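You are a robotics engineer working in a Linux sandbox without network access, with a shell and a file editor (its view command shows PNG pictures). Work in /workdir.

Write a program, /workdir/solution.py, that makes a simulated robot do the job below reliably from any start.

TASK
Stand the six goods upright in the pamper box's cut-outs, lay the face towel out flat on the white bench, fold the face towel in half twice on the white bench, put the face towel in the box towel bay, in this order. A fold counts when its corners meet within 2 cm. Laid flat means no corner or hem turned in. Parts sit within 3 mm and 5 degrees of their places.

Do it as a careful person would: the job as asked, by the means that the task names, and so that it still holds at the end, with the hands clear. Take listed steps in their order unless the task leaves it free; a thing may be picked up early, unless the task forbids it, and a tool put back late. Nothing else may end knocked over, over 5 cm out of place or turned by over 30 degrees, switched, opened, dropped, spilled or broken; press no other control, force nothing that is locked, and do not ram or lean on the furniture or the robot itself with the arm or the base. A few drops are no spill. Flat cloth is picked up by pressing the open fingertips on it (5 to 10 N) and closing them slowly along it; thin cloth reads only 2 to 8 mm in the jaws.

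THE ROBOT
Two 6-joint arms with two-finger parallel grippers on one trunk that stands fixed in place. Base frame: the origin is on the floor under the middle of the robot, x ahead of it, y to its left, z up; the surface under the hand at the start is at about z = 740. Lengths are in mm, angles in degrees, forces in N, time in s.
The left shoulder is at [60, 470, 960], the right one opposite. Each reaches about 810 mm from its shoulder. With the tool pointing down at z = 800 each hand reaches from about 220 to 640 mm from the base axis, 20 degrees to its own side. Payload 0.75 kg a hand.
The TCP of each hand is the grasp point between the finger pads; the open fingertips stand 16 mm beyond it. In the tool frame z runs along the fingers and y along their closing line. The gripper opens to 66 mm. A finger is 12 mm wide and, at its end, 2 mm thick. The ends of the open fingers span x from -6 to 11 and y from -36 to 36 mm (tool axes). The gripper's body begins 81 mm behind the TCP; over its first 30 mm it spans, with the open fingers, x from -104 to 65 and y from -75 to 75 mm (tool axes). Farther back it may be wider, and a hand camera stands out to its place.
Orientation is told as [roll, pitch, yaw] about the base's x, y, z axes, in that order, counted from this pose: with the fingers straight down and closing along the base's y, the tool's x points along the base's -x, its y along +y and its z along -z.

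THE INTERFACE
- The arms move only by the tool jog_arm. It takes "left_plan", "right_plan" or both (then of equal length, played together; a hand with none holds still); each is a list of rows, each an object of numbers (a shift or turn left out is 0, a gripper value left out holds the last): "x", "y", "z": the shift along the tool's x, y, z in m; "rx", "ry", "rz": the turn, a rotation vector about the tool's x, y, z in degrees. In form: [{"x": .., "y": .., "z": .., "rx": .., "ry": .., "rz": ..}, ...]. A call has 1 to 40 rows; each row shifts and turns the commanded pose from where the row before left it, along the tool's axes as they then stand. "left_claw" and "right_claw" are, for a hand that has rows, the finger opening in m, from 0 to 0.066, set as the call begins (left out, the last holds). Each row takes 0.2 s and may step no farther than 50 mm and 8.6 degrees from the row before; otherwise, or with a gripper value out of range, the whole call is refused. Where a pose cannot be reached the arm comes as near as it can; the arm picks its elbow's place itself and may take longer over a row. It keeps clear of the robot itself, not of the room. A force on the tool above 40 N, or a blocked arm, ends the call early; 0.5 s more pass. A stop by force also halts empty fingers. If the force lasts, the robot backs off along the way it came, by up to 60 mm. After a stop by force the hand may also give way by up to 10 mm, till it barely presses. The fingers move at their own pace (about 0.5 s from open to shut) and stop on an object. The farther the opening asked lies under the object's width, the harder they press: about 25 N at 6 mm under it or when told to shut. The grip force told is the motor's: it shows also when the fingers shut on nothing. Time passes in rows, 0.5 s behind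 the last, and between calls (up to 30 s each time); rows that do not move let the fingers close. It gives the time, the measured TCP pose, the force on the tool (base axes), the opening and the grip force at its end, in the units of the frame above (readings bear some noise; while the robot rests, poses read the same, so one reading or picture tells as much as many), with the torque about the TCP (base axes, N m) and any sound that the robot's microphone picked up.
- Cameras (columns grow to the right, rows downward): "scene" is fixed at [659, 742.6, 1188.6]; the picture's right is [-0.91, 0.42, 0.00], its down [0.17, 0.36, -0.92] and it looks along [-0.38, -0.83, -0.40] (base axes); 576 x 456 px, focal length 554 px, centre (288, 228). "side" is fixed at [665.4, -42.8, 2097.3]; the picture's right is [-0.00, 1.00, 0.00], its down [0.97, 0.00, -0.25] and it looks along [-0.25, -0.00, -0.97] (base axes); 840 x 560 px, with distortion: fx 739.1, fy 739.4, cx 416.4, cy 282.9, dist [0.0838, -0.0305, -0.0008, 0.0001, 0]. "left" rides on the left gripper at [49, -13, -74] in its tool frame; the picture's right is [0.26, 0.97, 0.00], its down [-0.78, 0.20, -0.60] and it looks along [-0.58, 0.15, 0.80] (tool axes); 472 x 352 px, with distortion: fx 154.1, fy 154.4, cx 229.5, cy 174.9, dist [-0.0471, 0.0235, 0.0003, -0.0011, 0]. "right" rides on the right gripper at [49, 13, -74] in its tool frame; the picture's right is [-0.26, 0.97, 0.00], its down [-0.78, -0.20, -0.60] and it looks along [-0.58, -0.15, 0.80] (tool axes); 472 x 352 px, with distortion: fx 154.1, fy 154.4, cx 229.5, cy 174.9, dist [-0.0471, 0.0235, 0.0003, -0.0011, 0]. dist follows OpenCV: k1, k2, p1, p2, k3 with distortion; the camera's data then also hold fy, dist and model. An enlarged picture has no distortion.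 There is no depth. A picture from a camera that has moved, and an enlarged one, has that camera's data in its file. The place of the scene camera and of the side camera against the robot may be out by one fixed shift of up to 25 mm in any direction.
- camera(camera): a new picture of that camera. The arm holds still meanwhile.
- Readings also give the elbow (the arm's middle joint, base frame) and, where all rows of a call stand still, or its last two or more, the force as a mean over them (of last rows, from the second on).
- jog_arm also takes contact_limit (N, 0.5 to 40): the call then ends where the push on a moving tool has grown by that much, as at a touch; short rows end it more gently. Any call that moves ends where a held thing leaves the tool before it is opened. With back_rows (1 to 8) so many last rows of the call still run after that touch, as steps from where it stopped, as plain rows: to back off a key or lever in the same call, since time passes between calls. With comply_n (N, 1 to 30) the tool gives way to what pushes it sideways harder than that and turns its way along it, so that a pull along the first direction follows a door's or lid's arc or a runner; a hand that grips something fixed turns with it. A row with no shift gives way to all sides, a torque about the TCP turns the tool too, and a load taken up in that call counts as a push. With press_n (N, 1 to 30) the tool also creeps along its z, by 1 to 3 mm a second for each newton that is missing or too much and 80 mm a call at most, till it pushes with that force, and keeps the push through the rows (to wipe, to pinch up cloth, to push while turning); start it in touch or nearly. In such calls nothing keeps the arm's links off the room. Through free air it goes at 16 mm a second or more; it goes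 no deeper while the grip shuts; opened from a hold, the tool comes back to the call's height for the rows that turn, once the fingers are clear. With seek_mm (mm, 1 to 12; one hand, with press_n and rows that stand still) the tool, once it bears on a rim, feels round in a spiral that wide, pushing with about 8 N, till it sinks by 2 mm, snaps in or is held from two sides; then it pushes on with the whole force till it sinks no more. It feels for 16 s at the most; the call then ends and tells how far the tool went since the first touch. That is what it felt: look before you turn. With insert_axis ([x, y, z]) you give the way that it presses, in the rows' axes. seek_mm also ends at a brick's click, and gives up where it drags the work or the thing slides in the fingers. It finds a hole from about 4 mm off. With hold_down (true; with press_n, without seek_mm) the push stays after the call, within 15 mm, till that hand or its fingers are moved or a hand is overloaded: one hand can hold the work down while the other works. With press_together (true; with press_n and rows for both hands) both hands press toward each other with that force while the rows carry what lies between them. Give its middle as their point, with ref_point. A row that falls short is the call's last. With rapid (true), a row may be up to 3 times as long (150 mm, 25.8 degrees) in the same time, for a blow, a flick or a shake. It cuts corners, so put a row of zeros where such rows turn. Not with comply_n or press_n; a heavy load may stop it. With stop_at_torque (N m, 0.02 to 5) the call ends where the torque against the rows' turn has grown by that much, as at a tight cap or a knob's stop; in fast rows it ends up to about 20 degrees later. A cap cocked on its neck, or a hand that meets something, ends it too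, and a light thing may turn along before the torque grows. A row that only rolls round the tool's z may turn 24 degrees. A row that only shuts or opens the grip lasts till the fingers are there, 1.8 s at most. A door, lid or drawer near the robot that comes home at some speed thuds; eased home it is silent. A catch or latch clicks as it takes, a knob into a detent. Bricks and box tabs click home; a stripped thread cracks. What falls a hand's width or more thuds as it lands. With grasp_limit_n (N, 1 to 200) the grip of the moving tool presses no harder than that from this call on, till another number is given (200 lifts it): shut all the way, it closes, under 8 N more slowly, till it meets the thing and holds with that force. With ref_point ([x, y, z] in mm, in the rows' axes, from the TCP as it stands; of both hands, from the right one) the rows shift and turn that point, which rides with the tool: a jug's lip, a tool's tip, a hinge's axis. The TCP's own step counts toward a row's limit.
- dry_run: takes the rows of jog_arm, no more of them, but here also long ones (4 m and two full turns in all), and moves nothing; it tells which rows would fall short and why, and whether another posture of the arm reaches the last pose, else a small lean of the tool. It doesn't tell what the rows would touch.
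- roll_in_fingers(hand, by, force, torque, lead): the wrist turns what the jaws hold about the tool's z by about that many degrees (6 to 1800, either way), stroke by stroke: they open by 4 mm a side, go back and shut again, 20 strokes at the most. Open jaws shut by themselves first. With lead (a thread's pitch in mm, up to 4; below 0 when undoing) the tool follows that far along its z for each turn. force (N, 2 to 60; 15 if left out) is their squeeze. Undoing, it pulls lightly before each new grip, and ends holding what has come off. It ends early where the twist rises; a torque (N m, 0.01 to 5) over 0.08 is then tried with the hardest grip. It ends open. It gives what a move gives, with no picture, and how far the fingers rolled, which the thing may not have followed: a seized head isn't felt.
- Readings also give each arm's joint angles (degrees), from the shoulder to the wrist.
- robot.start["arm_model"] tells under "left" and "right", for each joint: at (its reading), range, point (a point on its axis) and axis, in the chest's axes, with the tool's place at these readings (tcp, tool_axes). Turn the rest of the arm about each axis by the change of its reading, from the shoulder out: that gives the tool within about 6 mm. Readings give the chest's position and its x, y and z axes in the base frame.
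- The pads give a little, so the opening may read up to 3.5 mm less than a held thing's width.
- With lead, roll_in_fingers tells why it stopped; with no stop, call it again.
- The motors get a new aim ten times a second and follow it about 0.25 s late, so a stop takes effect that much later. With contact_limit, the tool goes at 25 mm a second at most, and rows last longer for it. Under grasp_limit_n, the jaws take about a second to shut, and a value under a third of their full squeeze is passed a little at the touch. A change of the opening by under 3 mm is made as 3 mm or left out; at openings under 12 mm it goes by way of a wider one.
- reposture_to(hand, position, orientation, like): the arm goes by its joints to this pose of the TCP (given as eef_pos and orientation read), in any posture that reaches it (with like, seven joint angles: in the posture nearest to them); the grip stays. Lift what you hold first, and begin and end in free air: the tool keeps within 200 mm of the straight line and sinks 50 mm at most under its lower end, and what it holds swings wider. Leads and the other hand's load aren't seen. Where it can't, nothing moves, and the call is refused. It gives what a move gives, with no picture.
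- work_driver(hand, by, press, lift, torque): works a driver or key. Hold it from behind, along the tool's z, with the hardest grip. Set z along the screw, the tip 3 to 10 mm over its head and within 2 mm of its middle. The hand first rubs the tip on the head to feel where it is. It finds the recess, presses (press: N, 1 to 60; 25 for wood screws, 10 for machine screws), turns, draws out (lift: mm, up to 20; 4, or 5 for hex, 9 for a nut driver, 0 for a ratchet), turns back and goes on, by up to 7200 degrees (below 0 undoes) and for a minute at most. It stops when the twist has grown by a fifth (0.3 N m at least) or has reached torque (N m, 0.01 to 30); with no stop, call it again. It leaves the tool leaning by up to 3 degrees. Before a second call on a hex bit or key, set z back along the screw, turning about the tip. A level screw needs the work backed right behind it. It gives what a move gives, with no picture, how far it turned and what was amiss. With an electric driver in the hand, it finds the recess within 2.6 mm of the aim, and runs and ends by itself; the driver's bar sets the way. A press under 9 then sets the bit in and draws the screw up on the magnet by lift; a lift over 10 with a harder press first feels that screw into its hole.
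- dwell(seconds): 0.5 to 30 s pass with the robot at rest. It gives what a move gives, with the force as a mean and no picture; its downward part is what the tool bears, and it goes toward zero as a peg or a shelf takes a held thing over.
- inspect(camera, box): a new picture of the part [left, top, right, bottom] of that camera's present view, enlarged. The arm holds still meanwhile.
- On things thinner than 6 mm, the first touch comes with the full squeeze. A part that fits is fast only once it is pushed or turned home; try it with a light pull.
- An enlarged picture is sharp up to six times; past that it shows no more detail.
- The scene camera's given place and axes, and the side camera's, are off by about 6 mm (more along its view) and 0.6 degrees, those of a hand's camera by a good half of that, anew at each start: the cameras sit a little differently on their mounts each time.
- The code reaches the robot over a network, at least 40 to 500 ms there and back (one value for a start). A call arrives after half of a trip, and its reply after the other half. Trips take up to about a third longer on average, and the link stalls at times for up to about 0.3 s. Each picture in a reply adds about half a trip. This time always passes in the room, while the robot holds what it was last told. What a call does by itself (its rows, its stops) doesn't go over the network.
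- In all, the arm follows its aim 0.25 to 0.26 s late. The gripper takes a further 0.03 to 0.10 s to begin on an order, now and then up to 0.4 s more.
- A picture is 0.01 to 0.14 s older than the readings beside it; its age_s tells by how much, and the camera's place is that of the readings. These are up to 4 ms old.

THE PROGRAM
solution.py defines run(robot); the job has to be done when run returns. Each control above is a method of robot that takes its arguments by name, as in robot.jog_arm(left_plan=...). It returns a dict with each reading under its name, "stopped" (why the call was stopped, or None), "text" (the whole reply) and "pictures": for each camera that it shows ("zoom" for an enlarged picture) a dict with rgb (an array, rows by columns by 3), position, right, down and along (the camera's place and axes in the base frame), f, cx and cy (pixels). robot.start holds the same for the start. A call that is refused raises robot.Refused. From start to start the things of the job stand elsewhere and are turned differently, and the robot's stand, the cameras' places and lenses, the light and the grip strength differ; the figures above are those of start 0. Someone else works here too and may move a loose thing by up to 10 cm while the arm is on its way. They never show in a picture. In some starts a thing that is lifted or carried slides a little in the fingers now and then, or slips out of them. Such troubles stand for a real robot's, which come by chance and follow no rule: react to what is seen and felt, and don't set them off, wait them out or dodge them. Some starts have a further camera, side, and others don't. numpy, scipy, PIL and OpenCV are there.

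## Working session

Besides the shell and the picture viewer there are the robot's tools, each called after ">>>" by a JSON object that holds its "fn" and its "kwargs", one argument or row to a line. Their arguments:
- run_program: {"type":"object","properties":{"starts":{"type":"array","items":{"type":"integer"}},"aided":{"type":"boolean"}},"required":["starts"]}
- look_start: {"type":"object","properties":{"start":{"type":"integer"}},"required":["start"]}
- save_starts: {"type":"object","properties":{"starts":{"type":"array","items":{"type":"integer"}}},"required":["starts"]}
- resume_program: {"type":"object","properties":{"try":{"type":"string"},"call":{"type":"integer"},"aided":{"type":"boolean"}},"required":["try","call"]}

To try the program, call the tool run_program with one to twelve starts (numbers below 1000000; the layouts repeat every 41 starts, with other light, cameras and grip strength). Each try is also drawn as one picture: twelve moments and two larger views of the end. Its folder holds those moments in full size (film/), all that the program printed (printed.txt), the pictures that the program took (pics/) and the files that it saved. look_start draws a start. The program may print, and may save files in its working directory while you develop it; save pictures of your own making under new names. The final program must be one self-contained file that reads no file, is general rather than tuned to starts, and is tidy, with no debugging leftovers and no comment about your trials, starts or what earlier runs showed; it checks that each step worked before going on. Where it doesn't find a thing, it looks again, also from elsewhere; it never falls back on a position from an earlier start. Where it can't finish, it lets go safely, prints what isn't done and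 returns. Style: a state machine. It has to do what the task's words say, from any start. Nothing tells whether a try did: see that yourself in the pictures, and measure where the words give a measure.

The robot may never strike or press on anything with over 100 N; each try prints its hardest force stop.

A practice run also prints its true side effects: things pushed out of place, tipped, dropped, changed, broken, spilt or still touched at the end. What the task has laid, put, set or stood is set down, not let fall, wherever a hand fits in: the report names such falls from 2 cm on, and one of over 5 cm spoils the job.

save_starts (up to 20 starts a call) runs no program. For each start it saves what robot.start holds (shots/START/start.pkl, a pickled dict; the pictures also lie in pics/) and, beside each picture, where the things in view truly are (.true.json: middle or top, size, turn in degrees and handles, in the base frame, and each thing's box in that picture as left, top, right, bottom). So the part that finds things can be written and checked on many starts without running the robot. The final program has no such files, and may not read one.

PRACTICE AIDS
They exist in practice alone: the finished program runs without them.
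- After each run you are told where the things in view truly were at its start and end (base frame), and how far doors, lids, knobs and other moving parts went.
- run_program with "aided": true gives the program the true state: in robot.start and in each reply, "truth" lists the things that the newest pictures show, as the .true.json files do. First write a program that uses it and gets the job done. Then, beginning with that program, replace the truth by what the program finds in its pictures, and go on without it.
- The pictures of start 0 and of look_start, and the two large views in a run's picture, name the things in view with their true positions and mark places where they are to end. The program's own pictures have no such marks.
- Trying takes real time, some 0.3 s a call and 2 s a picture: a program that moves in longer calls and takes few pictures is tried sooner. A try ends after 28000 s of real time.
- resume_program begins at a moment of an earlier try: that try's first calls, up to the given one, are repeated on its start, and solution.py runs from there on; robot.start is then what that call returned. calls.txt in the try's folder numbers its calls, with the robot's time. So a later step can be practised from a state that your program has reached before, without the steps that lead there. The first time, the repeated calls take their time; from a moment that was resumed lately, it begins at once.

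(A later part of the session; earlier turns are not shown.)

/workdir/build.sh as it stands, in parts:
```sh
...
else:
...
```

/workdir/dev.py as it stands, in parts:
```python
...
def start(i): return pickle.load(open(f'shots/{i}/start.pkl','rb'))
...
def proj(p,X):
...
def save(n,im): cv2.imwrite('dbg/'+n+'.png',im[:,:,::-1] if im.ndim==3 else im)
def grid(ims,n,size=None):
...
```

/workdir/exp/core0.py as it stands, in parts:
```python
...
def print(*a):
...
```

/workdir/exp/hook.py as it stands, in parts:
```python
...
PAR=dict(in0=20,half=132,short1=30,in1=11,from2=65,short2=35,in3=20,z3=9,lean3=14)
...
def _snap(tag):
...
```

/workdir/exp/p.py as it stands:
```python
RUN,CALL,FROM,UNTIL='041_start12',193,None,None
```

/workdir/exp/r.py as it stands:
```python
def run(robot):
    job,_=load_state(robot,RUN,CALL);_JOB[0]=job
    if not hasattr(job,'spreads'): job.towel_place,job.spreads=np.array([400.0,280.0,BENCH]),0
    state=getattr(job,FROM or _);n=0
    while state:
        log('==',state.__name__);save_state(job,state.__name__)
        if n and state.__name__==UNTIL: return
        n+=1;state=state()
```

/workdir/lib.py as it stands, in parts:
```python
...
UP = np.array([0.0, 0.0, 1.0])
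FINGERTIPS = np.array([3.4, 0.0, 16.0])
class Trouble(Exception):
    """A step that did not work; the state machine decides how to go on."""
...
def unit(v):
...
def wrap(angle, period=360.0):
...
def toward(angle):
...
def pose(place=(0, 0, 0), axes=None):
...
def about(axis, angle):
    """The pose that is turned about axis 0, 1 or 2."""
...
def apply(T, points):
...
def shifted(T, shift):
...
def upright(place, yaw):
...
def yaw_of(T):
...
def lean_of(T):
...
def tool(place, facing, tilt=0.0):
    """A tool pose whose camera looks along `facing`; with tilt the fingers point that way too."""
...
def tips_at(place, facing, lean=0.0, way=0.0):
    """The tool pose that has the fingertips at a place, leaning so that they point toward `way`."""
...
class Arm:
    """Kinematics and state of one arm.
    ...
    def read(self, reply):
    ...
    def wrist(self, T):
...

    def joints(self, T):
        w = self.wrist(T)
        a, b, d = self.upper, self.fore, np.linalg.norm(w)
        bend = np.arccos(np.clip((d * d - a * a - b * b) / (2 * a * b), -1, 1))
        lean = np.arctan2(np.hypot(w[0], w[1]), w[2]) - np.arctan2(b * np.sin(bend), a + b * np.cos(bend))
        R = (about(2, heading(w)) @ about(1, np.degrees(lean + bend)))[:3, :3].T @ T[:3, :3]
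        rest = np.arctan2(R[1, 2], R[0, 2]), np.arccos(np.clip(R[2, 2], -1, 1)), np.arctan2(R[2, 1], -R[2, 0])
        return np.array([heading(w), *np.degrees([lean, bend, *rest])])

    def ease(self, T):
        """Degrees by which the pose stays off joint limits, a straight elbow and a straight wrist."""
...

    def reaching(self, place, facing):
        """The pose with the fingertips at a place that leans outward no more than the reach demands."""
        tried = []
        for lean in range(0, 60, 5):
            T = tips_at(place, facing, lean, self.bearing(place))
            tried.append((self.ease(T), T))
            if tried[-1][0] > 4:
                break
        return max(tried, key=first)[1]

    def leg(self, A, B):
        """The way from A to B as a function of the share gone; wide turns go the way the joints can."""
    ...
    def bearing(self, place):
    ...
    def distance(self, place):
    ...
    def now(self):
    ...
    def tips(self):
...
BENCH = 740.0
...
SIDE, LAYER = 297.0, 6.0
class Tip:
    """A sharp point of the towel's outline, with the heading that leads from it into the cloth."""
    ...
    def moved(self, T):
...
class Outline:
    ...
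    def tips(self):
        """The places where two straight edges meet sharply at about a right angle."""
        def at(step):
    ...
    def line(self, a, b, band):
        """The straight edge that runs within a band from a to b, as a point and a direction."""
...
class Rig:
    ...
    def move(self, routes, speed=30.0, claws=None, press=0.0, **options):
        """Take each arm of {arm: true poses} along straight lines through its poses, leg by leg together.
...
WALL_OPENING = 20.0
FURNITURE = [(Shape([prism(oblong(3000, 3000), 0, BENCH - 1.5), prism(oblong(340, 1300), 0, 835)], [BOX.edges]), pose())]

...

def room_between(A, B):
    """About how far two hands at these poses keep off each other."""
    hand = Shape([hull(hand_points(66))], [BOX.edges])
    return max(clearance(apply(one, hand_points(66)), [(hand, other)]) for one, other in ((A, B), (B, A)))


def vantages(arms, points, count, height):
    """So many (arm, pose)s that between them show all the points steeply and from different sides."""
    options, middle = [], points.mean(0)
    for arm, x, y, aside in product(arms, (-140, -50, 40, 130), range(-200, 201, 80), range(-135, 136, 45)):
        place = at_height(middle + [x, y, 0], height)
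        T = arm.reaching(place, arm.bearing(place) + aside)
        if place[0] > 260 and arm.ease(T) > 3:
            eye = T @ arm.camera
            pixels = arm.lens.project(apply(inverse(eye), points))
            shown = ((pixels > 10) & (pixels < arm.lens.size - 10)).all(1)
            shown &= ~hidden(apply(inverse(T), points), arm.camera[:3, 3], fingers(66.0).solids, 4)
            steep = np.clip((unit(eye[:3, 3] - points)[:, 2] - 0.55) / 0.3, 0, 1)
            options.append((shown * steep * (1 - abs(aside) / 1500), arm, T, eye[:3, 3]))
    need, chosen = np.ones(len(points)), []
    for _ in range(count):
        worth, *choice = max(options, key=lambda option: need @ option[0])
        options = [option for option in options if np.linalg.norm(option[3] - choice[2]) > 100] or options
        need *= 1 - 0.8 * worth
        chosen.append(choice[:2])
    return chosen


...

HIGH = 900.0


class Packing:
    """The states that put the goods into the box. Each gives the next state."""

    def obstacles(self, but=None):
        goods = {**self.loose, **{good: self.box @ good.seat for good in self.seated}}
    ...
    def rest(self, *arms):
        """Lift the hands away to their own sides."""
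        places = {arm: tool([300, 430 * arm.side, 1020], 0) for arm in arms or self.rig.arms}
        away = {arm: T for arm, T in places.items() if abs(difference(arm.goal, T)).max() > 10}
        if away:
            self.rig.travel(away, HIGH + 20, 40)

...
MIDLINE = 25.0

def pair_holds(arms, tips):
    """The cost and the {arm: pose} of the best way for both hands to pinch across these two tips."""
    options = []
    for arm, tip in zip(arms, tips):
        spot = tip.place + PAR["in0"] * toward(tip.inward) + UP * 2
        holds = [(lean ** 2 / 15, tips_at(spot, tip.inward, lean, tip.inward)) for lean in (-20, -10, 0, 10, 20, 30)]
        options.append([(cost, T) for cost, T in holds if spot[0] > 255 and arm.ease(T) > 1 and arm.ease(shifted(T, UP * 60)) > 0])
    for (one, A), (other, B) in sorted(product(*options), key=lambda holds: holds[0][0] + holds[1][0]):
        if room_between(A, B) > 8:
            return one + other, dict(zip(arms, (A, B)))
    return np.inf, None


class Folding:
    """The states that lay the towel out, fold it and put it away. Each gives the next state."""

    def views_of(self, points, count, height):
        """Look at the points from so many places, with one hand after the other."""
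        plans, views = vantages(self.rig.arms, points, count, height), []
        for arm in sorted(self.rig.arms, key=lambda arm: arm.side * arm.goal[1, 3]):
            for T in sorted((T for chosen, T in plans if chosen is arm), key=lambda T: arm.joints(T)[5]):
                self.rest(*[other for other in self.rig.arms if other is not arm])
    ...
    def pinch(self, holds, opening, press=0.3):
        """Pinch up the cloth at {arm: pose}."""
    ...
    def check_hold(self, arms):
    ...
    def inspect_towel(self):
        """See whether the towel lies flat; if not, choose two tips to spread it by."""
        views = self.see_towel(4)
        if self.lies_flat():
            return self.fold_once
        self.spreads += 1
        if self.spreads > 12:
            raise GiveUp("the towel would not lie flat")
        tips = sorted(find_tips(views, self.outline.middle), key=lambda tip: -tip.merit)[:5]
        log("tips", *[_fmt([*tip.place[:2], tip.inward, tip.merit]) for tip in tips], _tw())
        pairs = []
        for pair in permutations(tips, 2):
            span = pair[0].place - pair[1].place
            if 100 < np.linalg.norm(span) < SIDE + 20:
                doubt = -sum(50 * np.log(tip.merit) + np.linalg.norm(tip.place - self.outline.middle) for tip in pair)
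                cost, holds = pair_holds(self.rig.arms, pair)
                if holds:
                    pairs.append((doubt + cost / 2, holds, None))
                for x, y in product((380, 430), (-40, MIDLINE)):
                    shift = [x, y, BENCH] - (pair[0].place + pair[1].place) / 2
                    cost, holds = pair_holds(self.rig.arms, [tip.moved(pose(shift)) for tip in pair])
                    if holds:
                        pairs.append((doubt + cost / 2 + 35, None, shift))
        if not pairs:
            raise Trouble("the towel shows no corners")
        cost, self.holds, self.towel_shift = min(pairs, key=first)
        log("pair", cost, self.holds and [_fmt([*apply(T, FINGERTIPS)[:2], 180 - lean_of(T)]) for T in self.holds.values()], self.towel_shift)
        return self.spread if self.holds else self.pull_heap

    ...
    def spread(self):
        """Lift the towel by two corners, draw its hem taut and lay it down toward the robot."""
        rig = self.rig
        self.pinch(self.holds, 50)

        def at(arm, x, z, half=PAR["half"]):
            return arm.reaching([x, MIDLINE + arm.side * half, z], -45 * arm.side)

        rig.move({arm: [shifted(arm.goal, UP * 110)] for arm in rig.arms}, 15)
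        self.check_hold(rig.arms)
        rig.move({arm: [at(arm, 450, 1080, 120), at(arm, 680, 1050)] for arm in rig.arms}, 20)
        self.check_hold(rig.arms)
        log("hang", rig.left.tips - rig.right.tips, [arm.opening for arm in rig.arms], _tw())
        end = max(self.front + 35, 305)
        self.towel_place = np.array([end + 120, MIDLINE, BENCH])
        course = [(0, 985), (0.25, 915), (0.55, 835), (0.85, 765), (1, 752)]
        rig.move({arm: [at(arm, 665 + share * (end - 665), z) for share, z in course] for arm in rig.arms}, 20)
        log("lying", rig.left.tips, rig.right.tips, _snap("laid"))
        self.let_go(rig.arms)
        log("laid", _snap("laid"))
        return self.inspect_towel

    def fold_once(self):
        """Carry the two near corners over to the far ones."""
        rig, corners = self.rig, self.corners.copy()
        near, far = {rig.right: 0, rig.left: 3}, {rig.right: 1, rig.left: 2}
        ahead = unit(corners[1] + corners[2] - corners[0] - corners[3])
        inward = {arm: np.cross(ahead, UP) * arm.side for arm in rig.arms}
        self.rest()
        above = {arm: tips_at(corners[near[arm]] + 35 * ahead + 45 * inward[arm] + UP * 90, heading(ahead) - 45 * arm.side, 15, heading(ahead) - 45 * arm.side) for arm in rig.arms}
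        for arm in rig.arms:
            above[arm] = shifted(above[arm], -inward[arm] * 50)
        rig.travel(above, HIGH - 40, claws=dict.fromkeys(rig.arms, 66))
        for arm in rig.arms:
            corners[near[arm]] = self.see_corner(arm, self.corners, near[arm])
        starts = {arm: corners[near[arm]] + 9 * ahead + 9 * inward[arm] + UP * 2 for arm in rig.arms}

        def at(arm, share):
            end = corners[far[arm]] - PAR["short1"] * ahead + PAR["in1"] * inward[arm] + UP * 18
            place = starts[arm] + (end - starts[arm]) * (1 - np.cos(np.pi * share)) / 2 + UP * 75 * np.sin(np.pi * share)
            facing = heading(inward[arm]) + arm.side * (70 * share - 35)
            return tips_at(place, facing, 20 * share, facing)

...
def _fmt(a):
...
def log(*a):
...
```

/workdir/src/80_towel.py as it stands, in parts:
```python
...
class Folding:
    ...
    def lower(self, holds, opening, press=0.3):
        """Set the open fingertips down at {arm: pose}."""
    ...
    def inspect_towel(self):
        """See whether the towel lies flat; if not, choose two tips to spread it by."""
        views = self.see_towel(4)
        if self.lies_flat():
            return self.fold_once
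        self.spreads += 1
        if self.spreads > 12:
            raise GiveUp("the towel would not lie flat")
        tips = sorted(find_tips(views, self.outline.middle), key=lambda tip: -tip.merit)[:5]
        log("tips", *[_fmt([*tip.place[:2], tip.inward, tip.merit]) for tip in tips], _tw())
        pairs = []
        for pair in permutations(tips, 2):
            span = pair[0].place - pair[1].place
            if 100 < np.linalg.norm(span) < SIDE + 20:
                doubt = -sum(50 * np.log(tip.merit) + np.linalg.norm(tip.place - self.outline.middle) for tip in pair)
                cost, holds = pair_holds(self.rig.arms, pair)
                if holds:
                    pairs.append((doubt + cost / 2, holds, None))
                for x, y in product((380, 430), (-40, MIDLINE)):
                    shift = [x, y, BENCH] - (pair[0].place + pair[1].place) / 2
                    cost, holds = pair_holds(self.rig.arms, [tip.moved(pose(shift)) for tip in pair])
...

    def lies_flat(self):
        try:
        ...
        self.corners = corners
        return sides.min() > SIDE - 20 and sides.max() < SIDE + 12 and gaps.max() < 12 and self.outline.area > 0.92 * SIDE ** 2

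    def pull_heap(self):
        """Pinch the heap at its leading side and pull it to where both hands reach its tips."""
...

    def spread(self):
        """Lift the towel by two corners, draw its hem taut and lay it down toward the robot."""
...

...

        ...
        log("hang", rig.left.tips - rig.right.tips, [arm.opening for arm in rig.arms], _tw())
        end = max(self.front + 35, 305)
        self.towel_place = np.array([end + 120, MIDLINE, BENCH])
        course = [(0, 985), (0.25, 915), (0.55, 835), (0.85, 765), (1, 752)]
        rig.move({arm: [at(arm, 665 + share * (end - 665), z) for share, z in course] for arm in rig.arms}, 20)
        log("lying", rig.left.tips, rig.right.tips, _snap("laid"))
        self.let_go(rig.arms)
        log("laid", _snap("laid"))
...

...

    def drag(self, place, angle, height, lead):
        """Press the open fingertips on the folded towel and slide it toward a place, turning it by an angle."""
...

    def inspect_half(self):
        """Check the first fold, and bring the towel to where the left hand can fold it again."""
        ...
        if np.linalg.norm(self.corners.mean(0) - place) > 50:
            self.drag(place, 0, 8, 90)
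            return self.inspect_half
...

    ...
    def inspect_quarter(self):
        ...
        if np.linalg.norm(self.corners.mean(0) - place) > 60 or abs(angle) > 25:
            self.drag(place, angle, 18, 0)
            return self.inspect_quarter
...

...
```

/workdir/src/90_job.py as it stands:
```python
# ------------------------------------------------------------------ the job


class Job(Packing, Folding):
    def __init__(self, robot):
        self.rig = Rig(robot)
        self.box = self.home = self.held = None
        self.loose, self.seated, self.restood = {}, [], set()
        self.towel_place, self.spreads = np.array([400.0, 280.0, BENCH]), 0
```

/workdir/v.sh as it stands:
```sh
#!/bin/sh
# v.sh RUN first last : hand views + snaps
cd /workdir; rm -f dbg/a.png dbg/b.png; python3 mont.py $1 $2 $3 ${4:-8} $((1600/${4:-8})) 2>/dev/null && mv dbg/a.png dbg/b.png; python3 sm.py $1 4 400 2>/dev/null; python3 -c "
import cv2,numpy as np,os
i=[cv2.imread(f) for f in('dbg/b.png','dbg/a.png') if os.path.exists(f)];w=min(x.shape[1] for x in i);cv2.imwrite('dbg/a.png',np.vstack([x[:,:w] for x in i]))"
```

```bash
cd /workdir && cat > c2.py <<'P'
import dev,numpy as np,lib,cv2
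ims=[]
for i,cam,h in ((0,'scene','right'),(0,'scene','left'),(0,'side','right'),(3,'scene','right'),(10,'scene','right'),(10,'side','right'),(12,'scene','right'),(5,'scene','right')):
    st=dev.start(i);p=st['pictures'][cam];p={k:(np.array(v) if isinstance(v,list) else v) for k,v in p.items()};a=lib.Arm(h,st)
    box=[[x,y,z] for x in(-104,65) for y in(-75,75) for z in(-81,-111)]
    P=dev.proj(p,lib.apply(a.now,box+[[0,0,16],[0,0,-200]]));m=P.mean(0);r=np.ptp(P,axis=0).max()*.75
    s=200/r;M=np.float32([[s,0,200-s*m[0]],[0,s,200-s*m[1]]]);im=cv2.warpAffine(np.asarray(p['rgb']),M,(400,400),flags=cv2.INTER_CUBIC)
    im=(255*(im/255.)**.6).astype(np.uint8);Q=((P-m)*s+200).astype(int)
    for j in range(8):
        for k in range(j):
            if bin(j^k).count('1')==1: cv2.line(im,tuple(Q[j]),tuple(Q[k]),(255,0,0) if j<4 else (0,0,255),1)
    cv2.line(im,tuple(Q[8]),tuple(Q[9]),(0,255,0),1);ims.append(im)
dev.save('a',dev.grid(ims,4))
P
python3 c2.py
```

```text
(no output)
```

View /workdir/dbg/a.png

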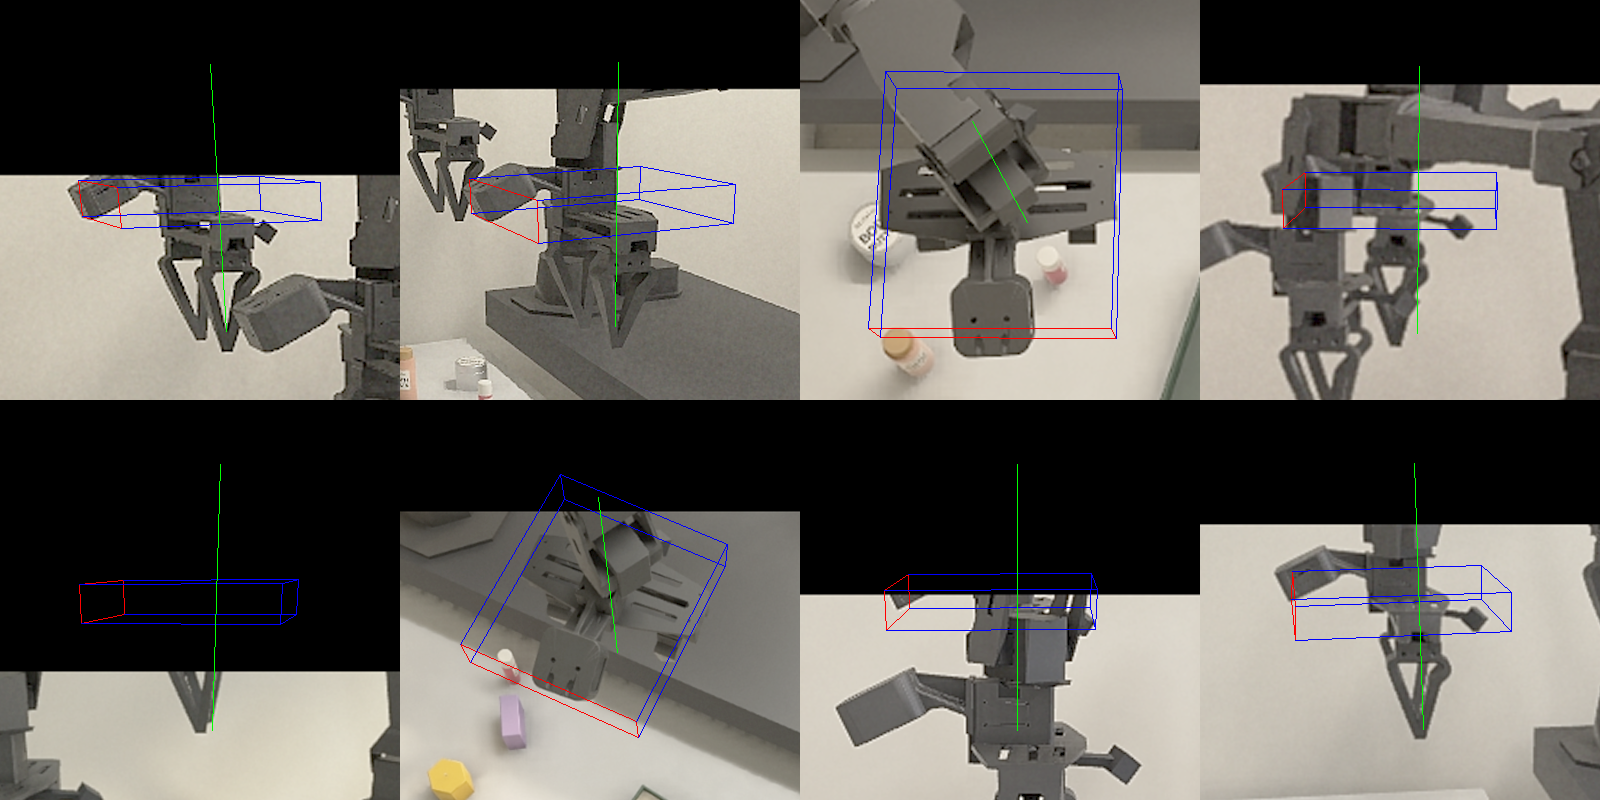

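```bash
cd /workdir && python3 - <<'P'
s=open('src/60_plan.py').read()
a=s.index('def room_between(');b=s.index('def vantages(')
s=s[:a]+'''def room_along(routes):
    """How far the two arms keep off each other at the least on their {arm: poses}, gone leg by leg together."""
    radii = np.concatenate([HAND_BALLS[:, 3], np.full(4, 42)])
    tracks = []
    for arm, route in routes.items():
        poses = [arm.leg(A, B)(share) for A, B in zip(route, route[1:]) for share in np.linspace(0, 1, 9)]
        tracks.append(np.array([np.vstack([apply(T, HAND_BALLS[:, :3]), arm.forearm(T)]) for T in poses]))
    return (np.linalg.norm(tracks[0][:, :, None] - tracks[1][:, None], axis=-1) - radii - radii[:, None]).min()


'''+s[b:]
s=s.replace('''FURNITURE = ''','''HAND_BALLS = np.array([[-95, 0, -115, 38], [-50, 0, -128, 24], [0, 52, -78, 33], [0, -52, -78, 33], [52, 0, -78, 28],
                       [0, 0, -85, 38], [0, 0, -130, 40], [0, 0, -170, 42], [0, 35, -30, 28], [0, -35, -30, 28]])
FURNITURE = ''',1)
open('src/60_plan.py','w').write(s)
s=open('src/10_arm.py').read()
s=s.replace('''    def joints(self, T):''','''    def forearm(self, T):
        """Points from the wrist toward the elbow."""
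        azimuth, lean = self.joints(T)[:2]
        elbow = apply(about(2, azimuth) @ about(1, lean), UP * self.upper)
        return self.shoulder + np.linspace(self.wrist(T), elbow, 6)[:4]

    def joints(self, T):''')
s=s.replace('def reaching(self, place, facing):','def reaching(self, place, facing, least=0):').replace('for lean in range(0, 60, 5):\n            T = tips_at','for lean in range(least, 60, 5):\n            T = tips_at')
open('src/10_arm.py','w').write(s)
s=open('src/80_towel.py').read()
a=s.index('def pair_holds(');b=s.index('class Folding:')
s=s[:a]+'''def hanging(arm, x, z, half=132, least=0):
    """The pose in which a hand holds its corner of the towel's hem, which runs from left to right."""
    return arm.reaching([x, MIDLINE + arm.side * half, z], -45 * arm.side, least)


def pair_holds(arms, tips):
    """The cost of the best way to pinch across these two tips, and each hand's poses from beside its tip to hanging."""
    options = []
    for arm, tip, other in zip(arms, tips, tips[::-1]):
        spot, routes = tip.place + PAR["in0"] * toward(tip.inward) + UP * 2, []
        for lean in (0, 10, -10, 20, 30):
            T = tips_at(spot, tip.inward, lean, tip.inward)
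            beside = shifted(T, 50 * unit(tip.place - other.place) + UP * 110)
            if spot[0] > 255 and min(arm.ease(T), arm.ease(shifted(T, UP * 110))) > 1:
                route = [resting(arm), beside, shifted(T, UP * 110), T, shifted(T, UP * 90), hanging(arm, 450, 1080, 120, 20)]
                routes.append((lean ** 2 / 15, route))
        options.append(routes)
    for left, right in sorted(product(*options), key=lambda pair: pair[0][0] + pair[1][0]):
        routes = dict(zip(arms, (left[1], right[1])))
        if room_along(routes) > 8:
            return left[0] + right[0], routes
    return np.inf, None


'''+s[b:]
s=s.replace('''[_fmt([*apply(T, FINGERTIPS)[:2], 180 - lean_of(T)]) for T in self.holds.values()]''','''[_fmt([*apply(T[3], FINGERTIPS)[:2], 180 - lean_of(T[3])]) for T in self.holds.values()]''')
s=s.replace("if 100 < np.linalg.norm(span) < SIDE + 20:","if 100 < np.linalg.norm(span) < SIDE + 20 and span[1] > 0:")
a=s.index('        self.pinch(self.holds, 50)');b=s.index('        self.check_hold(rig.arms)\n        log("hang"')
s=s[:a]+'''        self.rest()
        rig.move({arm: route[1:3] for arm, route in self.holds.items()}, claws=dict.fromkeys(rig.arms, 50))
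        self.pinch({arm: route[3] for arm, route in self.holds.items()}, 50)
        rig.move({arm: route[4:5] for arm, route in self.holds.items()}, 15)
        self.check_hold(rig.arms)
        rig.move({arm: [route[5], hanging(arm, 680, 1050)] for arm, route in self.holds.items()}, 20)
'''+s[b:]
s=s.replace('[at(arm, 665 + share','[hanging(arm, 665 + share')
open('src/80_towel.py','w').write(s)
s=open('src/70_goods.py').read()
s=s.replace('tool([300, 430 * arm.side, 1020], 0) for arm in arms or','resting(arm) for arm in arms or')
s=s.replace('''HIGH = 900.0

''','''HIGH = 900.0


def resting(arm):
    return tool([300, 430 * arm.side, 1020], 0)

''')
open('src/70_goods.py','w').write(s)
P
./build.sh exp/r.py exp/p.py; python3 - <<'P'
import lib,dev,numpy as np,time
lib.PAR=dict(in0=20)
A=[lib.Arm(h,dev.start(10)) for h in('left','right')]
for p in ([lib.Tip([307,52],-32,1),lib.Tip([435,-141],169,1)],[lib.Tip([450,40],-106,1),lib.Tip([307,52],-32,1)],[lib.Tip([590,170],-135,1),lib.Tip([590,-125],135,1)],[lib.Tip([295,170],-45,1),lib.Tip([295,-125],45,1)]):
    t=time.time();c,r=lib.pair_holds(A,p);print(c,r and lib.room_along(r),time.time()-t)
P
```

```text
0.0 13.662668465439268 0.029421091079711914
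inf None 0.1603407859802246
inf None 0.0010671615600585938
0.0 51.55711421502559 0.027629852294921875
```

>>> {"fn": "resume_program", "kwargs": {
  "try": "041_start12",
  "call": 193,
  "aided": true
}}

```text
start 12: the program crashed; ended at 626 s after 114 calls; force stops 0; side effects: face towel is still touched; picture: runs/045_start12/film.png
truly, at the start (base frame, mm): pamper box middle [587.0, -73.0, 760.0], turned 71.0 degrees; lip balm middle [577.0, -432.0, 773.0], turned -151.0 degrees; guest soap middle [245.0, -323.0, 764.0], turned 73.0 degrees; salts tube middle [307.0, -195.0, 784.0], turned -129.0 degrees; butter tin middle [539.0, -340.0, 761.0], turned 76.0 degrees; bath oil bottle middle [611.0, -296.0, 781.0], turned 73.0 degrees; beeswax candle middle [460.0, -342.0, 764.0], turned -115.0 degrees; face towel middle [426.0, 229.0, 762.0], its own corners [[502.0, 314.0, 749.0], [434.0, 190.0, 743.0], [476.0, 159.0, 743.0], [368.0, 350.0, 743.0]], 24% lying open; white bench top [540.0, 10.0, 740.0], turned -90.0 degrees; box towel bay top [648.0, -94.0, 744.0], turned 71.0 degrees
truly, at the end (base frame, mm): pamper box middle [515.0, -411.0, 760.0], turned 71.0 degrees; lip balm middle [431.0, -453.0, 787.0], turned -118.0 degrees; guest soap middle [452.0, -392.0, 778.0], turned 71.0 degrees; salts tube middle [475.0, -329.0, 798.0], turned -142.0 degrees; butter tin middle [375.0, -427.0, 775.0], turned 95.0 degrees; bath oil bottle middle [395.0, -369.0, 795.0], turned 160.0 degrees; beeswax candle middle [415.0, -311.0, 778.0], turned -109.0 degrees; face towel middle [393.0, 25.0, 743.0], its own corners [[239.0, 166.0, 745.0], [251.0, -122.0, 751.0], [544.0, -117.0, 743.0], [527.0, 181.0, 743.0]], 98% lying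 open; white bench top [540.0, 10.0, 740.0], turned -90.0 degrees; box towel bay top [576.0, -433.0, 744.0], turned 71.0 degrees
Traceback (most recent call last):
  File "solution.py", line 1928, in run
    n+=1;state=state()
               ~~~~~^^
  File "solution.py", line 1635, in pull_heap
    self.pinch({arm: arm.reaching(spot, facing)}, 50, 0.6)
    ~~~~~~~~~~^^^^^^^^^^^^^^^^^^^^^^^^^^^^^^^^^^^^^^^^^^^^
  File "solution.py", line 1576, in pinch
    self.check_hold(holds)
    ~~~~~~~~~~~~~~~^^^^^^^
  File "solution.py", line 1580, in check_hold
    raise Trouble("the fingers have no hold of the towel")
<run_path>.Trouble: the fingers have no hold of the towel
```

```bash
cd /workdir && cat runs/045_start12/log.txt | cut -c1-240; ./v.sh 045 205 400 8
```

```text
193   297 == inspect_towel
204   323 towel [390.37 -56.61 740.0] 0.28 1.00 4
204   323 flat? [291.45 128.27 45.0 249.54] [10.72 37.79 1.98 50.64] 0.28 [[355.62 -184.08] [470.22 -126.47] [468.63 -81.5] [299.4 101.89]] | T [[450 37 743] [407 -109 743] [433 -142 746] [308 49 743]] open 0.3 top 792.0
204   323 tips [307.41 52.24 -32.18 0.8] [449.84 40.56 -105.97 0.77] [434.69 -140.41 168.99 0.5] [327.09 -168.34 16.52 0.39] [351.55 61.29 -116.64 0.36] | T [[450 37 743] [407 -109 743] [433 -142 746] [308 49 743]] open 0.3 top 792.0
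204   323 pair -207.49 ['[324.33 41.59 0.0]', '[346.27 -162.65 0.0]'] None
204   323 == spread
209   338 down ('left', '[-0.88 -2.02 1.3]', '[-0.1 -1.1 7.8]') ('right', '[-1.92 0.8 -1.85]', '[-0.3 0.4 5.0]')
210   341 pinched [[4.0 23.5] [5.3 24.2]] | T [[447 36 743] [409 -113 743] [438 -143 749] [308 44 756]] open 0.28 top 791.0
212   348 hang [-1.79 257.97 0.02] [3.7 5.0] | T [[714 50 809] [640 -103 927] [711 -93 1040] [665 160 1042]] open 0.15 top 1091.0
215   354 lying [304.71 157.04 751.17] [306.72 -105.94 752.93] | T [[558 83 743] [394 -128 744] [377 -87 765] [292 165 764]] open 0.62 top 784.0
218   358 laid | T [[559 83 743] [394 -128 745] [379 -81 762] [282 179 746]] open 0.71 top 768.0
218   358 == inspect_towel
230   396 towel [396.86 19.35 740.0] 0.69 1.00 4
230   396 tips [558.4 88.02 -153.69 0.66] [281.02 181.89 -62.64 0.62] [395.16 -124.39 61.6 0.31] [271.92 -113.5 20.88 0.16] [281.99 -121.87 34.6 0.13] | T [[559 83 743] [394 -128 745] [379 -81 762] [282 179 746]] open 0.71 top 768.0
230   396 pair -265.65 ['[290.21 164.13 0.0]', '[290.6 -106.37 0.0]'] None
230   396 == spread
235   410 down ('left', '[-2.22 0.29 0.12]', '[-4.9 5.6 14.0]') ('right', '[-0.6 0.63 -0.24]', '[-1.0 -1.1 8.2]')
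236   416 pinched [[4.7 7.1] [5.3 17.9]] | T [[553 89 743] [394 -128 744] [377 -83 762] [289 178 756]] open 0.68 top 768.0
238   424 hang [0.24 263.05 -1.53] [4.0 4.7] | T [[709 53 805] [664 -144 935] [719 -109 1036] [665 166 1046]] open 0.2 top 1080.0
240   430 lying [306.25 158.77 750.23] [304.22 -105.85 752.0] | T [[570 93 743] [434 -167 743] [385 -97 762] [297 167 763]] open 0.72 top 781.0
243   434 laid | T [[570 93 743] [436 -168 744] [386 -100 751] [290 175 751]] open 0.76 top 766.0
243   434 == inspect_towel
255   473 towel [411.28 8.97 740.0] 0.74 1.00 4
255   473 tips [570.1 97.28 -152.17 0.84] [286.65 178.56 -53.68 0.5] [436.72 -165.67 90.87 0.4] [285.45 -121.0 31.65 0.15] [380.74 -150.86 92.77 0.14] | T [[570 93 743] [436 -168 744] [386 -100 751] [290 175 751]] open 0.76 top 766.0
255   473 pair -265.63 None [-123.41 -5.81 0.0]
255   473 == pull_heap
258   484 down ('left', '[-2.18 -0.24 -2.56]', '[-1.6 1.5 6.6]')
259   486 pinched [[9.9 23.1]] | T [[569 93 743] [436 -169 744] [384 -84 751] [288 157 762]] open 0.73 top 767.0
262   492 == inspect_towel
273   522 towel [294.73 0.73 740.0] 0.75 1.00 4
273   522 flat? [274.04 176.41 297.05 306.13] [1.0 4.23 14.0 16.19] 0.75 [[186.08 -114.5] [350.52 -178.38] [464.03 96.13] [164.37 158.68]] | T [[455 91 743] [347 -181 744] [269 -85 752] [168 157 732]] open 0.78 top 771.0
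273   522 tips [348.11 -177.83 111.61 0.84] [453.52 93.3 -150.39 0.6] [165.56 -104.5 22.93 0.3] [174.2 154.18 -51.33 0.23] [173.84 -6.04 6.69 0.04] | T [[455 91 743] [347 -181 744] [269 -85 752] [168 157 732]] open 0.78 top 771.0
273   522 pair -335.93 ['[436.13 83.42 0.0]', '[340.74 -159.23 0.0]'] None
273   522 == spread
278   538 down ('left', '[-1.85 -0.89 0.52]', '[-4.3 3.4 9.4]') ('right', '[0.2 1.27 0.34]', '[0.2 -0.8 8.9]')
279   542 pinched [[4.0 24.0] [4.0 24.1]] | T [[452 81 760] [348 -177 757] [274 -91 752] [187 173 745]] open 0.7 top 769.0
281   551 hang [-0.46 240.23 -0.47] [4.0 3.7] | T [[654 156 1046] [657 -111 1036] [665 -113 793] [700 170 815]] open 0.1 top 1070.0
283   557 lying [302.24 149.15 753.19] [303.03 -97.15 754.05] | T [[289 158 772] [287 -109 769] [543 -118 743] [524 181 743]] open 0.79 top 772.0
286   560 laid | T [[240 165 746] [250 -118 750] [544 -117 743] [527 181 743]] open 0.97 top 752.0
286   560 == inspect_towel
298   596 towel [395.92 29.36 740.0] 0.94 0.95 4
303   611 towel [395.87 29.13 740.0] 0.94 0.97 6
303   611 flat? [275.83 293.21 297.04 288.02] [7.89 8.06 5.47 3.93] 0.94 [[256.95 -115.05] [550.16 -113.42] [530.19 182.94] [243.05 160.43]] | T [[240 165 746] [250 -118 750] [544 -117 743] [527 181 743]] open 0.97 top 752.0
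303   611 tips [542.74 -113.37 134.62 0.82] [525.16 183.88 -129.86 0.78] [237.1 168.33 -45.81 0.56] | T [[240 165 746] [250 -118 750] [544 -117 743] [527 181 743]] open 0.97 top 752.0
303   611 pair -348.64 None [-153.95 -75.25 0.0]
303   611 == pull_heap
306   620 down ('right', '[-0.81 -1.3 -5.02]', '[0.8 2.4 3.1]')
307   626 pinched [[0.0 0.1]] | T [[239 166 745] [251 -122 751] [544 -117 743] [527 181 743]] open 0.98 top 752.0
```

View /workdir/dbg/a.png

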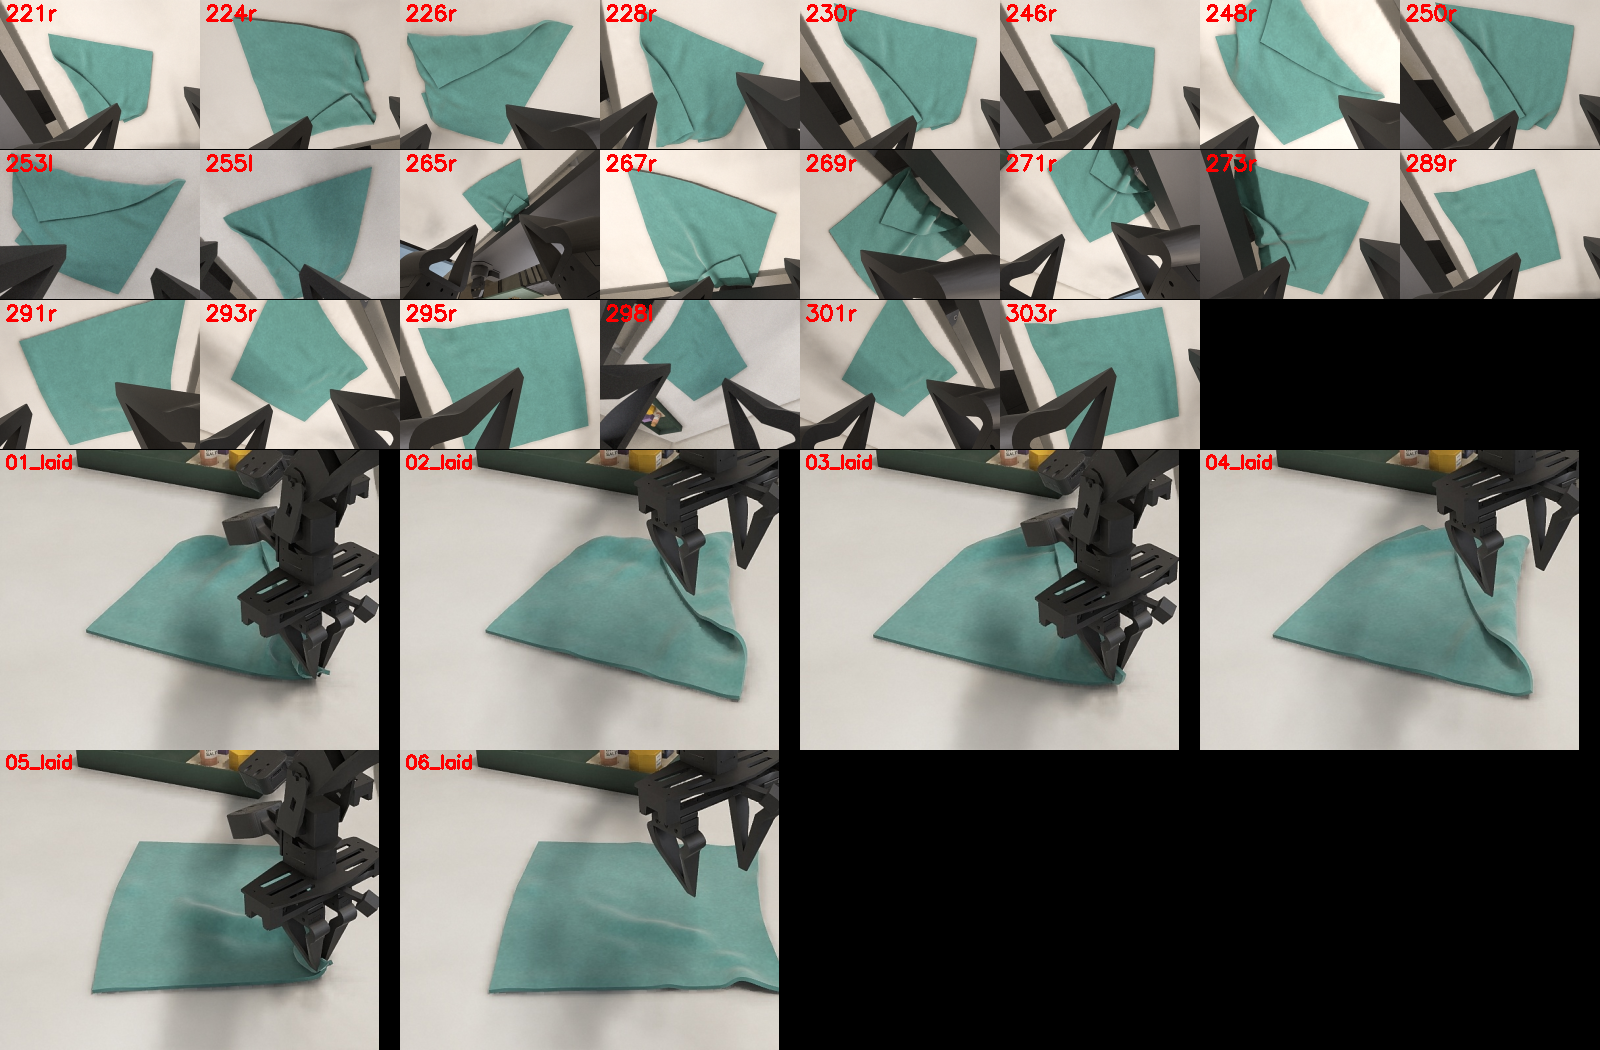

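```bash
cd /workdir && python3 - <<'P'
s=open('src/80_towel.py').read()
s=s.replace("return sides.min() > SIDE - 20 and sides.max() < SIDE + 12 and gaps.max() < 12 and self.outline.area > 0.92 * SIDE ** 2",
 "return abs(sides - SIDE + 8).max() < 22 and gaps.max() < 14 and self.outline.area > 0.91 * SIDE ** 2")
a=s.index('        pairs = []\n');b=s.index('    def lies_flat(')
s=s[:a]+'''        middle = self.outline.middle

        def worth(pair):
            return sum(np.log(tip.merit) + np.linalg.norm(tip.place - middle) / 250 for tip in pair)

        pairs = [pair for pair in permutations(tips, 2) if 100 < np.linalg.norm(pair[0].place - pair[1].place) < SIDE + 20]
        for pair in sorted((pair for pair in pairs if pair[0].place[1] > pair[1].place[1]), key=worth, reverse=True):
            self.routes = pair_routes(self.rig.arms, pair)
            log("pair", pair[0].place, pair[1].place, bool(self.routes))
            if self.routes:
                self.turns_over = np.cross(pair[1].place - pair[0].place, toward(pair[0].inward) + toward(pair[1].inward))[2] < 0
                return self.spread
            between = (pair[0].place + pair[1].place) / 2
            shifts = [[x, y, BENCH] - between for x in range(330, 531, 40) for y in (-40, 0, 40, 80)]
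            for shift in sorted(shifts, key=np.linalg.norm):
                if middle[0] + shift[0] > max(self.front + 50, 300) and all(
                        pair_routes(self.rig.arms, [tip.moved(pose(shift + slip)) for tip in pair]) for slip in 20 * np.array([[1, 1, 0], [1, -1, 0], [-1, 0, 0]])):
                    self.towel_shift = shift
                    return self.pull_heap
        raise Trouble("the towel shows no corners")

'''+s[b:]
s=s.replace('def pair_holds(arms, tips):','def pair_routes(arms, tips):').replace('''"""The cost of the best way to pinch across these two tips, and each hand's poses from beside its tip to hanging."""''','''"""Each hand's poses from rest to a pinch across its tip and on to hanging, or None if they can't be gone."""''')
s=s.replace('''            return left[0] + right[0], routes
    return np.inf, None''','''            return routes
    return None''').replace('self.holds','self.routes')
a=s.index('    def pull_heap(');b=s.index('    def spread(')
s=s[:a]+'''    def drag(self, shift, angle=0.0, lead=0.7):
        """Press the open fingertips on the towel, toward its leading side, and slide and turn it as far as one hand can."""
        rig, middle = self.rig, self.outline.middle
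        ahead = self.outline.points - middle
        spot = middle + lead * ahead[np.argmax(ahead @ unit(shift) - 2 * abs(np.cross(unit(shift), ahead)[:, 2]))]
        spot[0] = max(spot[0], 262)
        motion = [upright(middle + share * shift, share * angle) @ pose(-middle) for share in np.linspace(0, 1, 7)]
        plans = []
        for arm, facing in product(rig.arms, range(-180, 180, 30)):
            poses = [T @ tips_at(spot, facing) for T in motion]
            fine = np.minimum.accumulate([arm.ease(T) > 1 and T[0, 3] > 255 for T in poses]).sum()
            awkward = abs(wrap(facing + angle / 2 - arm.bearing(spot))) / 500 + arm.distance(spot) / 2000
            plans.append((fine - awkward, arm, poses[:fine]))
        _, arm, poses = max(plans, key=first)
        if len(poses) < 2:
            raise Trouble("the towel is out of reach")
        self.rest(*[other for other in rig.arms if other is not arm])
        self.lower({arm: shifted(poses[0], UP * 42)}, 66, 0.5)
        while arm.goal[2, 3] - arm.now[2, 3] > 1 and apply(arm.goal, FINGERTIPS)[2] > BENCH + 2:
            rig.shift(arm, -UP * 5, 5, press=0.5)
        height = UP * (arm.tips[2] - BENCH)
        rig.move({arm: [shifted(T, height) for T in poses[1:]]}, 15, press=0.4)
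        log("dragged", arm.name, len(poses), height[2], arm.tips, arm.force)
        rig.shift(arm, UP * 80, 14)
        self.towel_place = apply(motion[len(poses) - 1], middle)
        self.open_side += yaw_of(motion[len(poses) - 1])

    def pull_heap(self):
        """Pull the towel to where both hands reach two of its tips."""
        self.drag(self.towel_shift)
        return self.inspect_towel

'''+s[b:]
a=s.index('    def drag(self, place, angle, height, lead)');b=s.index('    def inspect_half(')
s=s[:a]+s[b:]
s=s.replace('self.drag(place, 0, 8, 90)','self.drag(place - self.outline.middle)').replace('self.drag(place, angle, 18, 0)','self.drag(place - self.outline.middle, angle, 0)')
s=s.replace('''        end = max(self.front + 35, 305)
        self.towel_place = np.array([end + 120, MIDLINE, BENCH])''','''        near = max(self.front + 5, 280)
        end = near + (55 if self.turns_over else 30)
        self.towel_place = np.array([near + SIDE / 2, MIDLINE, BENCH])''')
s=s.replace('''        log("lying", rig.left.tips, rig.right.tips, _snap("laid"))
''','''        log("lying", self.turns_over, rig.left.tips, rig.right.tips)
''')
open('src/80_towel.py','w').write(s)
s=open('src/90_job.py').read()
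s=s.replace('self.spreads = np.array([400.0, 280.0, BENCH]), 0','self.open_side, self.spreads = np.array([400.0, 280.0, BENCH]), 0.0, 0')
open('src/90_job.py','w').write(s)
s=open('exp/r.py').read()
s=s.replace("    state=getattr","    if not hasattr(job,'open_side'): job.open_side=0.\n    state=getattr")
open('exp/r.py','w').write(s)
P
echo "RUN,CALL,FROM,UNTIL='045_start12',243,None,None" > exp/p.py; ./build.sh exp/r.py exp/p.py
```

```text
(no output)
```

>>> {"fn": "resume_program", "kwargs": {
  "try": "045_start12",
  "call": 243,
  "aided": true
}}

```text
start 12: the program crashed; ended at 665 s after 95 calls; force stops 0; side effects: none; picture: runs/046_start12/film.png
truly, at the start (base frame, mm): pamper box middle [587.0, -73.0, 760.0], turned 71.0 degrees; lip balm middle [577.0, -432.0, 773.0], turned -151.0 degrees; guest soap middle [245.0, -323.0, 764.0], turned 73.0 degrees; salts tube middle [307.0, -195.0, 784.0], turned -129.0 degrees; butter tin middle [539.0, -340.0, 761.0], turned 76.0 degrees; bath oil bottle middle [611.0, -296.0, 781.0], turned 73.0 degrees; beeswax candle middle [460.0, -342.0, 764.0], turned -115.0 degrees; face towel middle [426.0, 229.0, 762.0], its own corners [[502.0, 314.0, 749.0], [434.0, 190.0, 743.0], [476.0, 159.0, 743.0], [368.0, 350.0, 743.0]], 24% lying open; white bench top [540.0, 10.0, 740.0], turned -90.0 degrees; box towel bay top [648.0, -94.0, 744.0], turned 71.0 degrees
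truly, at the end (base frame, mm): pamper box middle [515.0, -411.0, 760.0], turned 71.0 degrees; lip balm middle [431.0, -453.0, 787.0], turned -118.0 degrees; guest soap middle [452.0, -392.0, 778.0], turned 71.0 degrees; salts tube middle [475.0, -329.0, 798.0], turned -142.0 degrees; butter tin middle [375.0, -427.0, 775.0], turned 95.0 degrees; bath oil bottle middle [395.0, -369.0, 795.0], turned 160.0 degrees; beeswax candle middle [415.0, -311.0, 778.0], turned -109.0 degrees; face towel middle [359.0, 15.0, 743.0], its own corners [[233.0, 183.0, 746.0], [192.0, -112.0, 749.0], [486.0, -149.0, 743.0], [526.0, 142.0, 743.0]], 100% lying open; white bench top [540.0, 10.0, 740.0], turned -90.0 degrees; box towel bay top [576.0, -433.0, 744.0], turned 71.0 degrees
Traceback (most recent call last):
  File "solution.py", line 1927, in run
    n+=1;state=state()
               ~~~~~^^
  File "solution.py", line 1702, in fold_once
    self.pinch({arm: at(arm, 0) for arm in rig.arms}, 50)
    ~~~~~~~~~~^^^^^^^^^^^^^^^^^^^^^^^^^^^^^^^^^^^^^^^^^^^
  File "solution.py", line 1576, in pinch
    self.check_hold(holds)
    ~~~~~~~~~~~~~~~^^^^^^^
  File "solution.py", line 1580, in check_hold
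    raise Trouble("the fingers have no hold of the towel")
<run_path>.Trouble: the fingers have no hold of the towel
```

```bash
cd /workdir && cat runs/046_start12/log.txt | grep -v " towel \[" | cut -c1-220; ./v.sh 046 290 500 8
```

```text
243   434 == inspect_towel
255   473 tips [569.27 96.16 -151.61 0.83] [287.06 178.49 -54.17 0.54] [436.26 -166.26 89.55 0.39] [384.69 -150.36 93.6 0.15] [285.49 -121.14 32.25 0.15] | T [[570 93 743] [436 -168 744] [386 -100 751] [290 175 751]] ope
255   473 pair [287.06 178.49 740.0] [569.27 96.16 740.0] False
255   473 pair [569.27 96.16 740.0] [436.26 -166.26 740.0] False
255   473 == pull_heap
258   480 down ('left', '[-1.78 0.54 -3.39]', '[0.6 -1.5 3.9]')
267   488 dragged left 7 4.52 [285.75 94.37 745.26] [6.2 -8.9 -1.5]
268   490 == inspect_towel
279   522 tips [439.71 -150.46 115.73 0.86] [526.8 134.84 -148.92 0.65] [236.74 210.78 -52.46 0.57] [257.7 -91.7 33.56 0.19] [255.03 -106.94 48.17 0.07] | T [[527 132 743] [440 -151 744] [350 -61 750] [240 206 746]] open
279   522 pair [526.8 134.84 740.0] [439.71 -150.46 740.0] True
279   522 == spread
284   538 down ('left', '[-0.88 -0.59 0.16]', '[-2.1 1.6 8.3]') ('right', '[-0.64 2.03 0.26]', '[-0.9 0.6 8.1]')
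285   541 pinched [[4.7 14.8] [4.0 24.0]] | T [[520 123 742] [441 -151 751] [355 -61 751] [259 212 749]] open 0.73 top 768.0
287   550 hang [2.03 249.87 -1.3] [3.7 3.7] | T [[674 151 1042] [661 -123 1042] [710 -131 811] [722 156 797]] open 0.11 top 1073.0
288   556 lying True [334.79 154.52 751.42] [334.02 -102.8 752.54]
292   560 laid | T [[313 169 747] [363 -69 749] [544 -166 743] [606 126 743]] open 0.93 top 768.0
292   560 == inspect_towel
306   609 flat? [280.26 281.13 298.39 300.49] [46.43 6.35 5.88 1.96] 0.92 [[275.82 -104.81] [551.48 -160.03] [609.72 132.62] [311.98 173.11]] | T [[313 169 747] [363 -69 749] [544 -166 743] [606 126 743]] open 0.93 top 7
306   609 tips [545.21 -161.66 118.78 0.83] [311.03 175.28 -59.42 0.63] [606.05 131.01 -143.22 0.61] [329.15 -119.15 53.51 0.1] [285.15 -16.77 10.62 0.03] | T [[313 169 747] [363 -69 749] [544 -166 743] [606 126 743]] op
306   609 pair [606.05 131.01 740.0] [545.21 -161.66 740.0] False
306   609 == pull_heap
309   615 down ('left', '[0.69 1.79 -4.15]', '[0.9 -1.2 3.9]')
318   623 dragged left 7 3.58 [257.36 45.38 744.86] [7.1 -10.3 -1.1]
319   624 == inspect_towel
330   649 flat? [296.5 299.51 292.44 295.89] [2.27 3.93 1.61 0.69] 0.99 [[190.73 -110.43] [488.36 -143.95] [524.71 146.23] [231.15 183.3]] | T [[233 183 746] [192 -112 749] [486 -149 743] [526 142 743]] open 1.0 top 749.
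330   649 == fold_once
333   657 corner left 3 [230.7 184.45 740.0] [-0.45 1.15 0.0]
334   657 corner right 0 [202.23 -111.39 740.0] [11.5 -0.96 0.0]
337   664 down ('left', '[-3.1 4.11 38.69]', '[1.3 -1.3 4.2]') ('right', '[0.82 3.68 69.9]', '[0.9 1.5 3.6]')
338   665 pinched [[0.0 17.4] [0.0 19.2]] | T [[233 183 746] [192 -112 749] [486 -149 743] [526 142 743]] open 1.0 top 749.0
```

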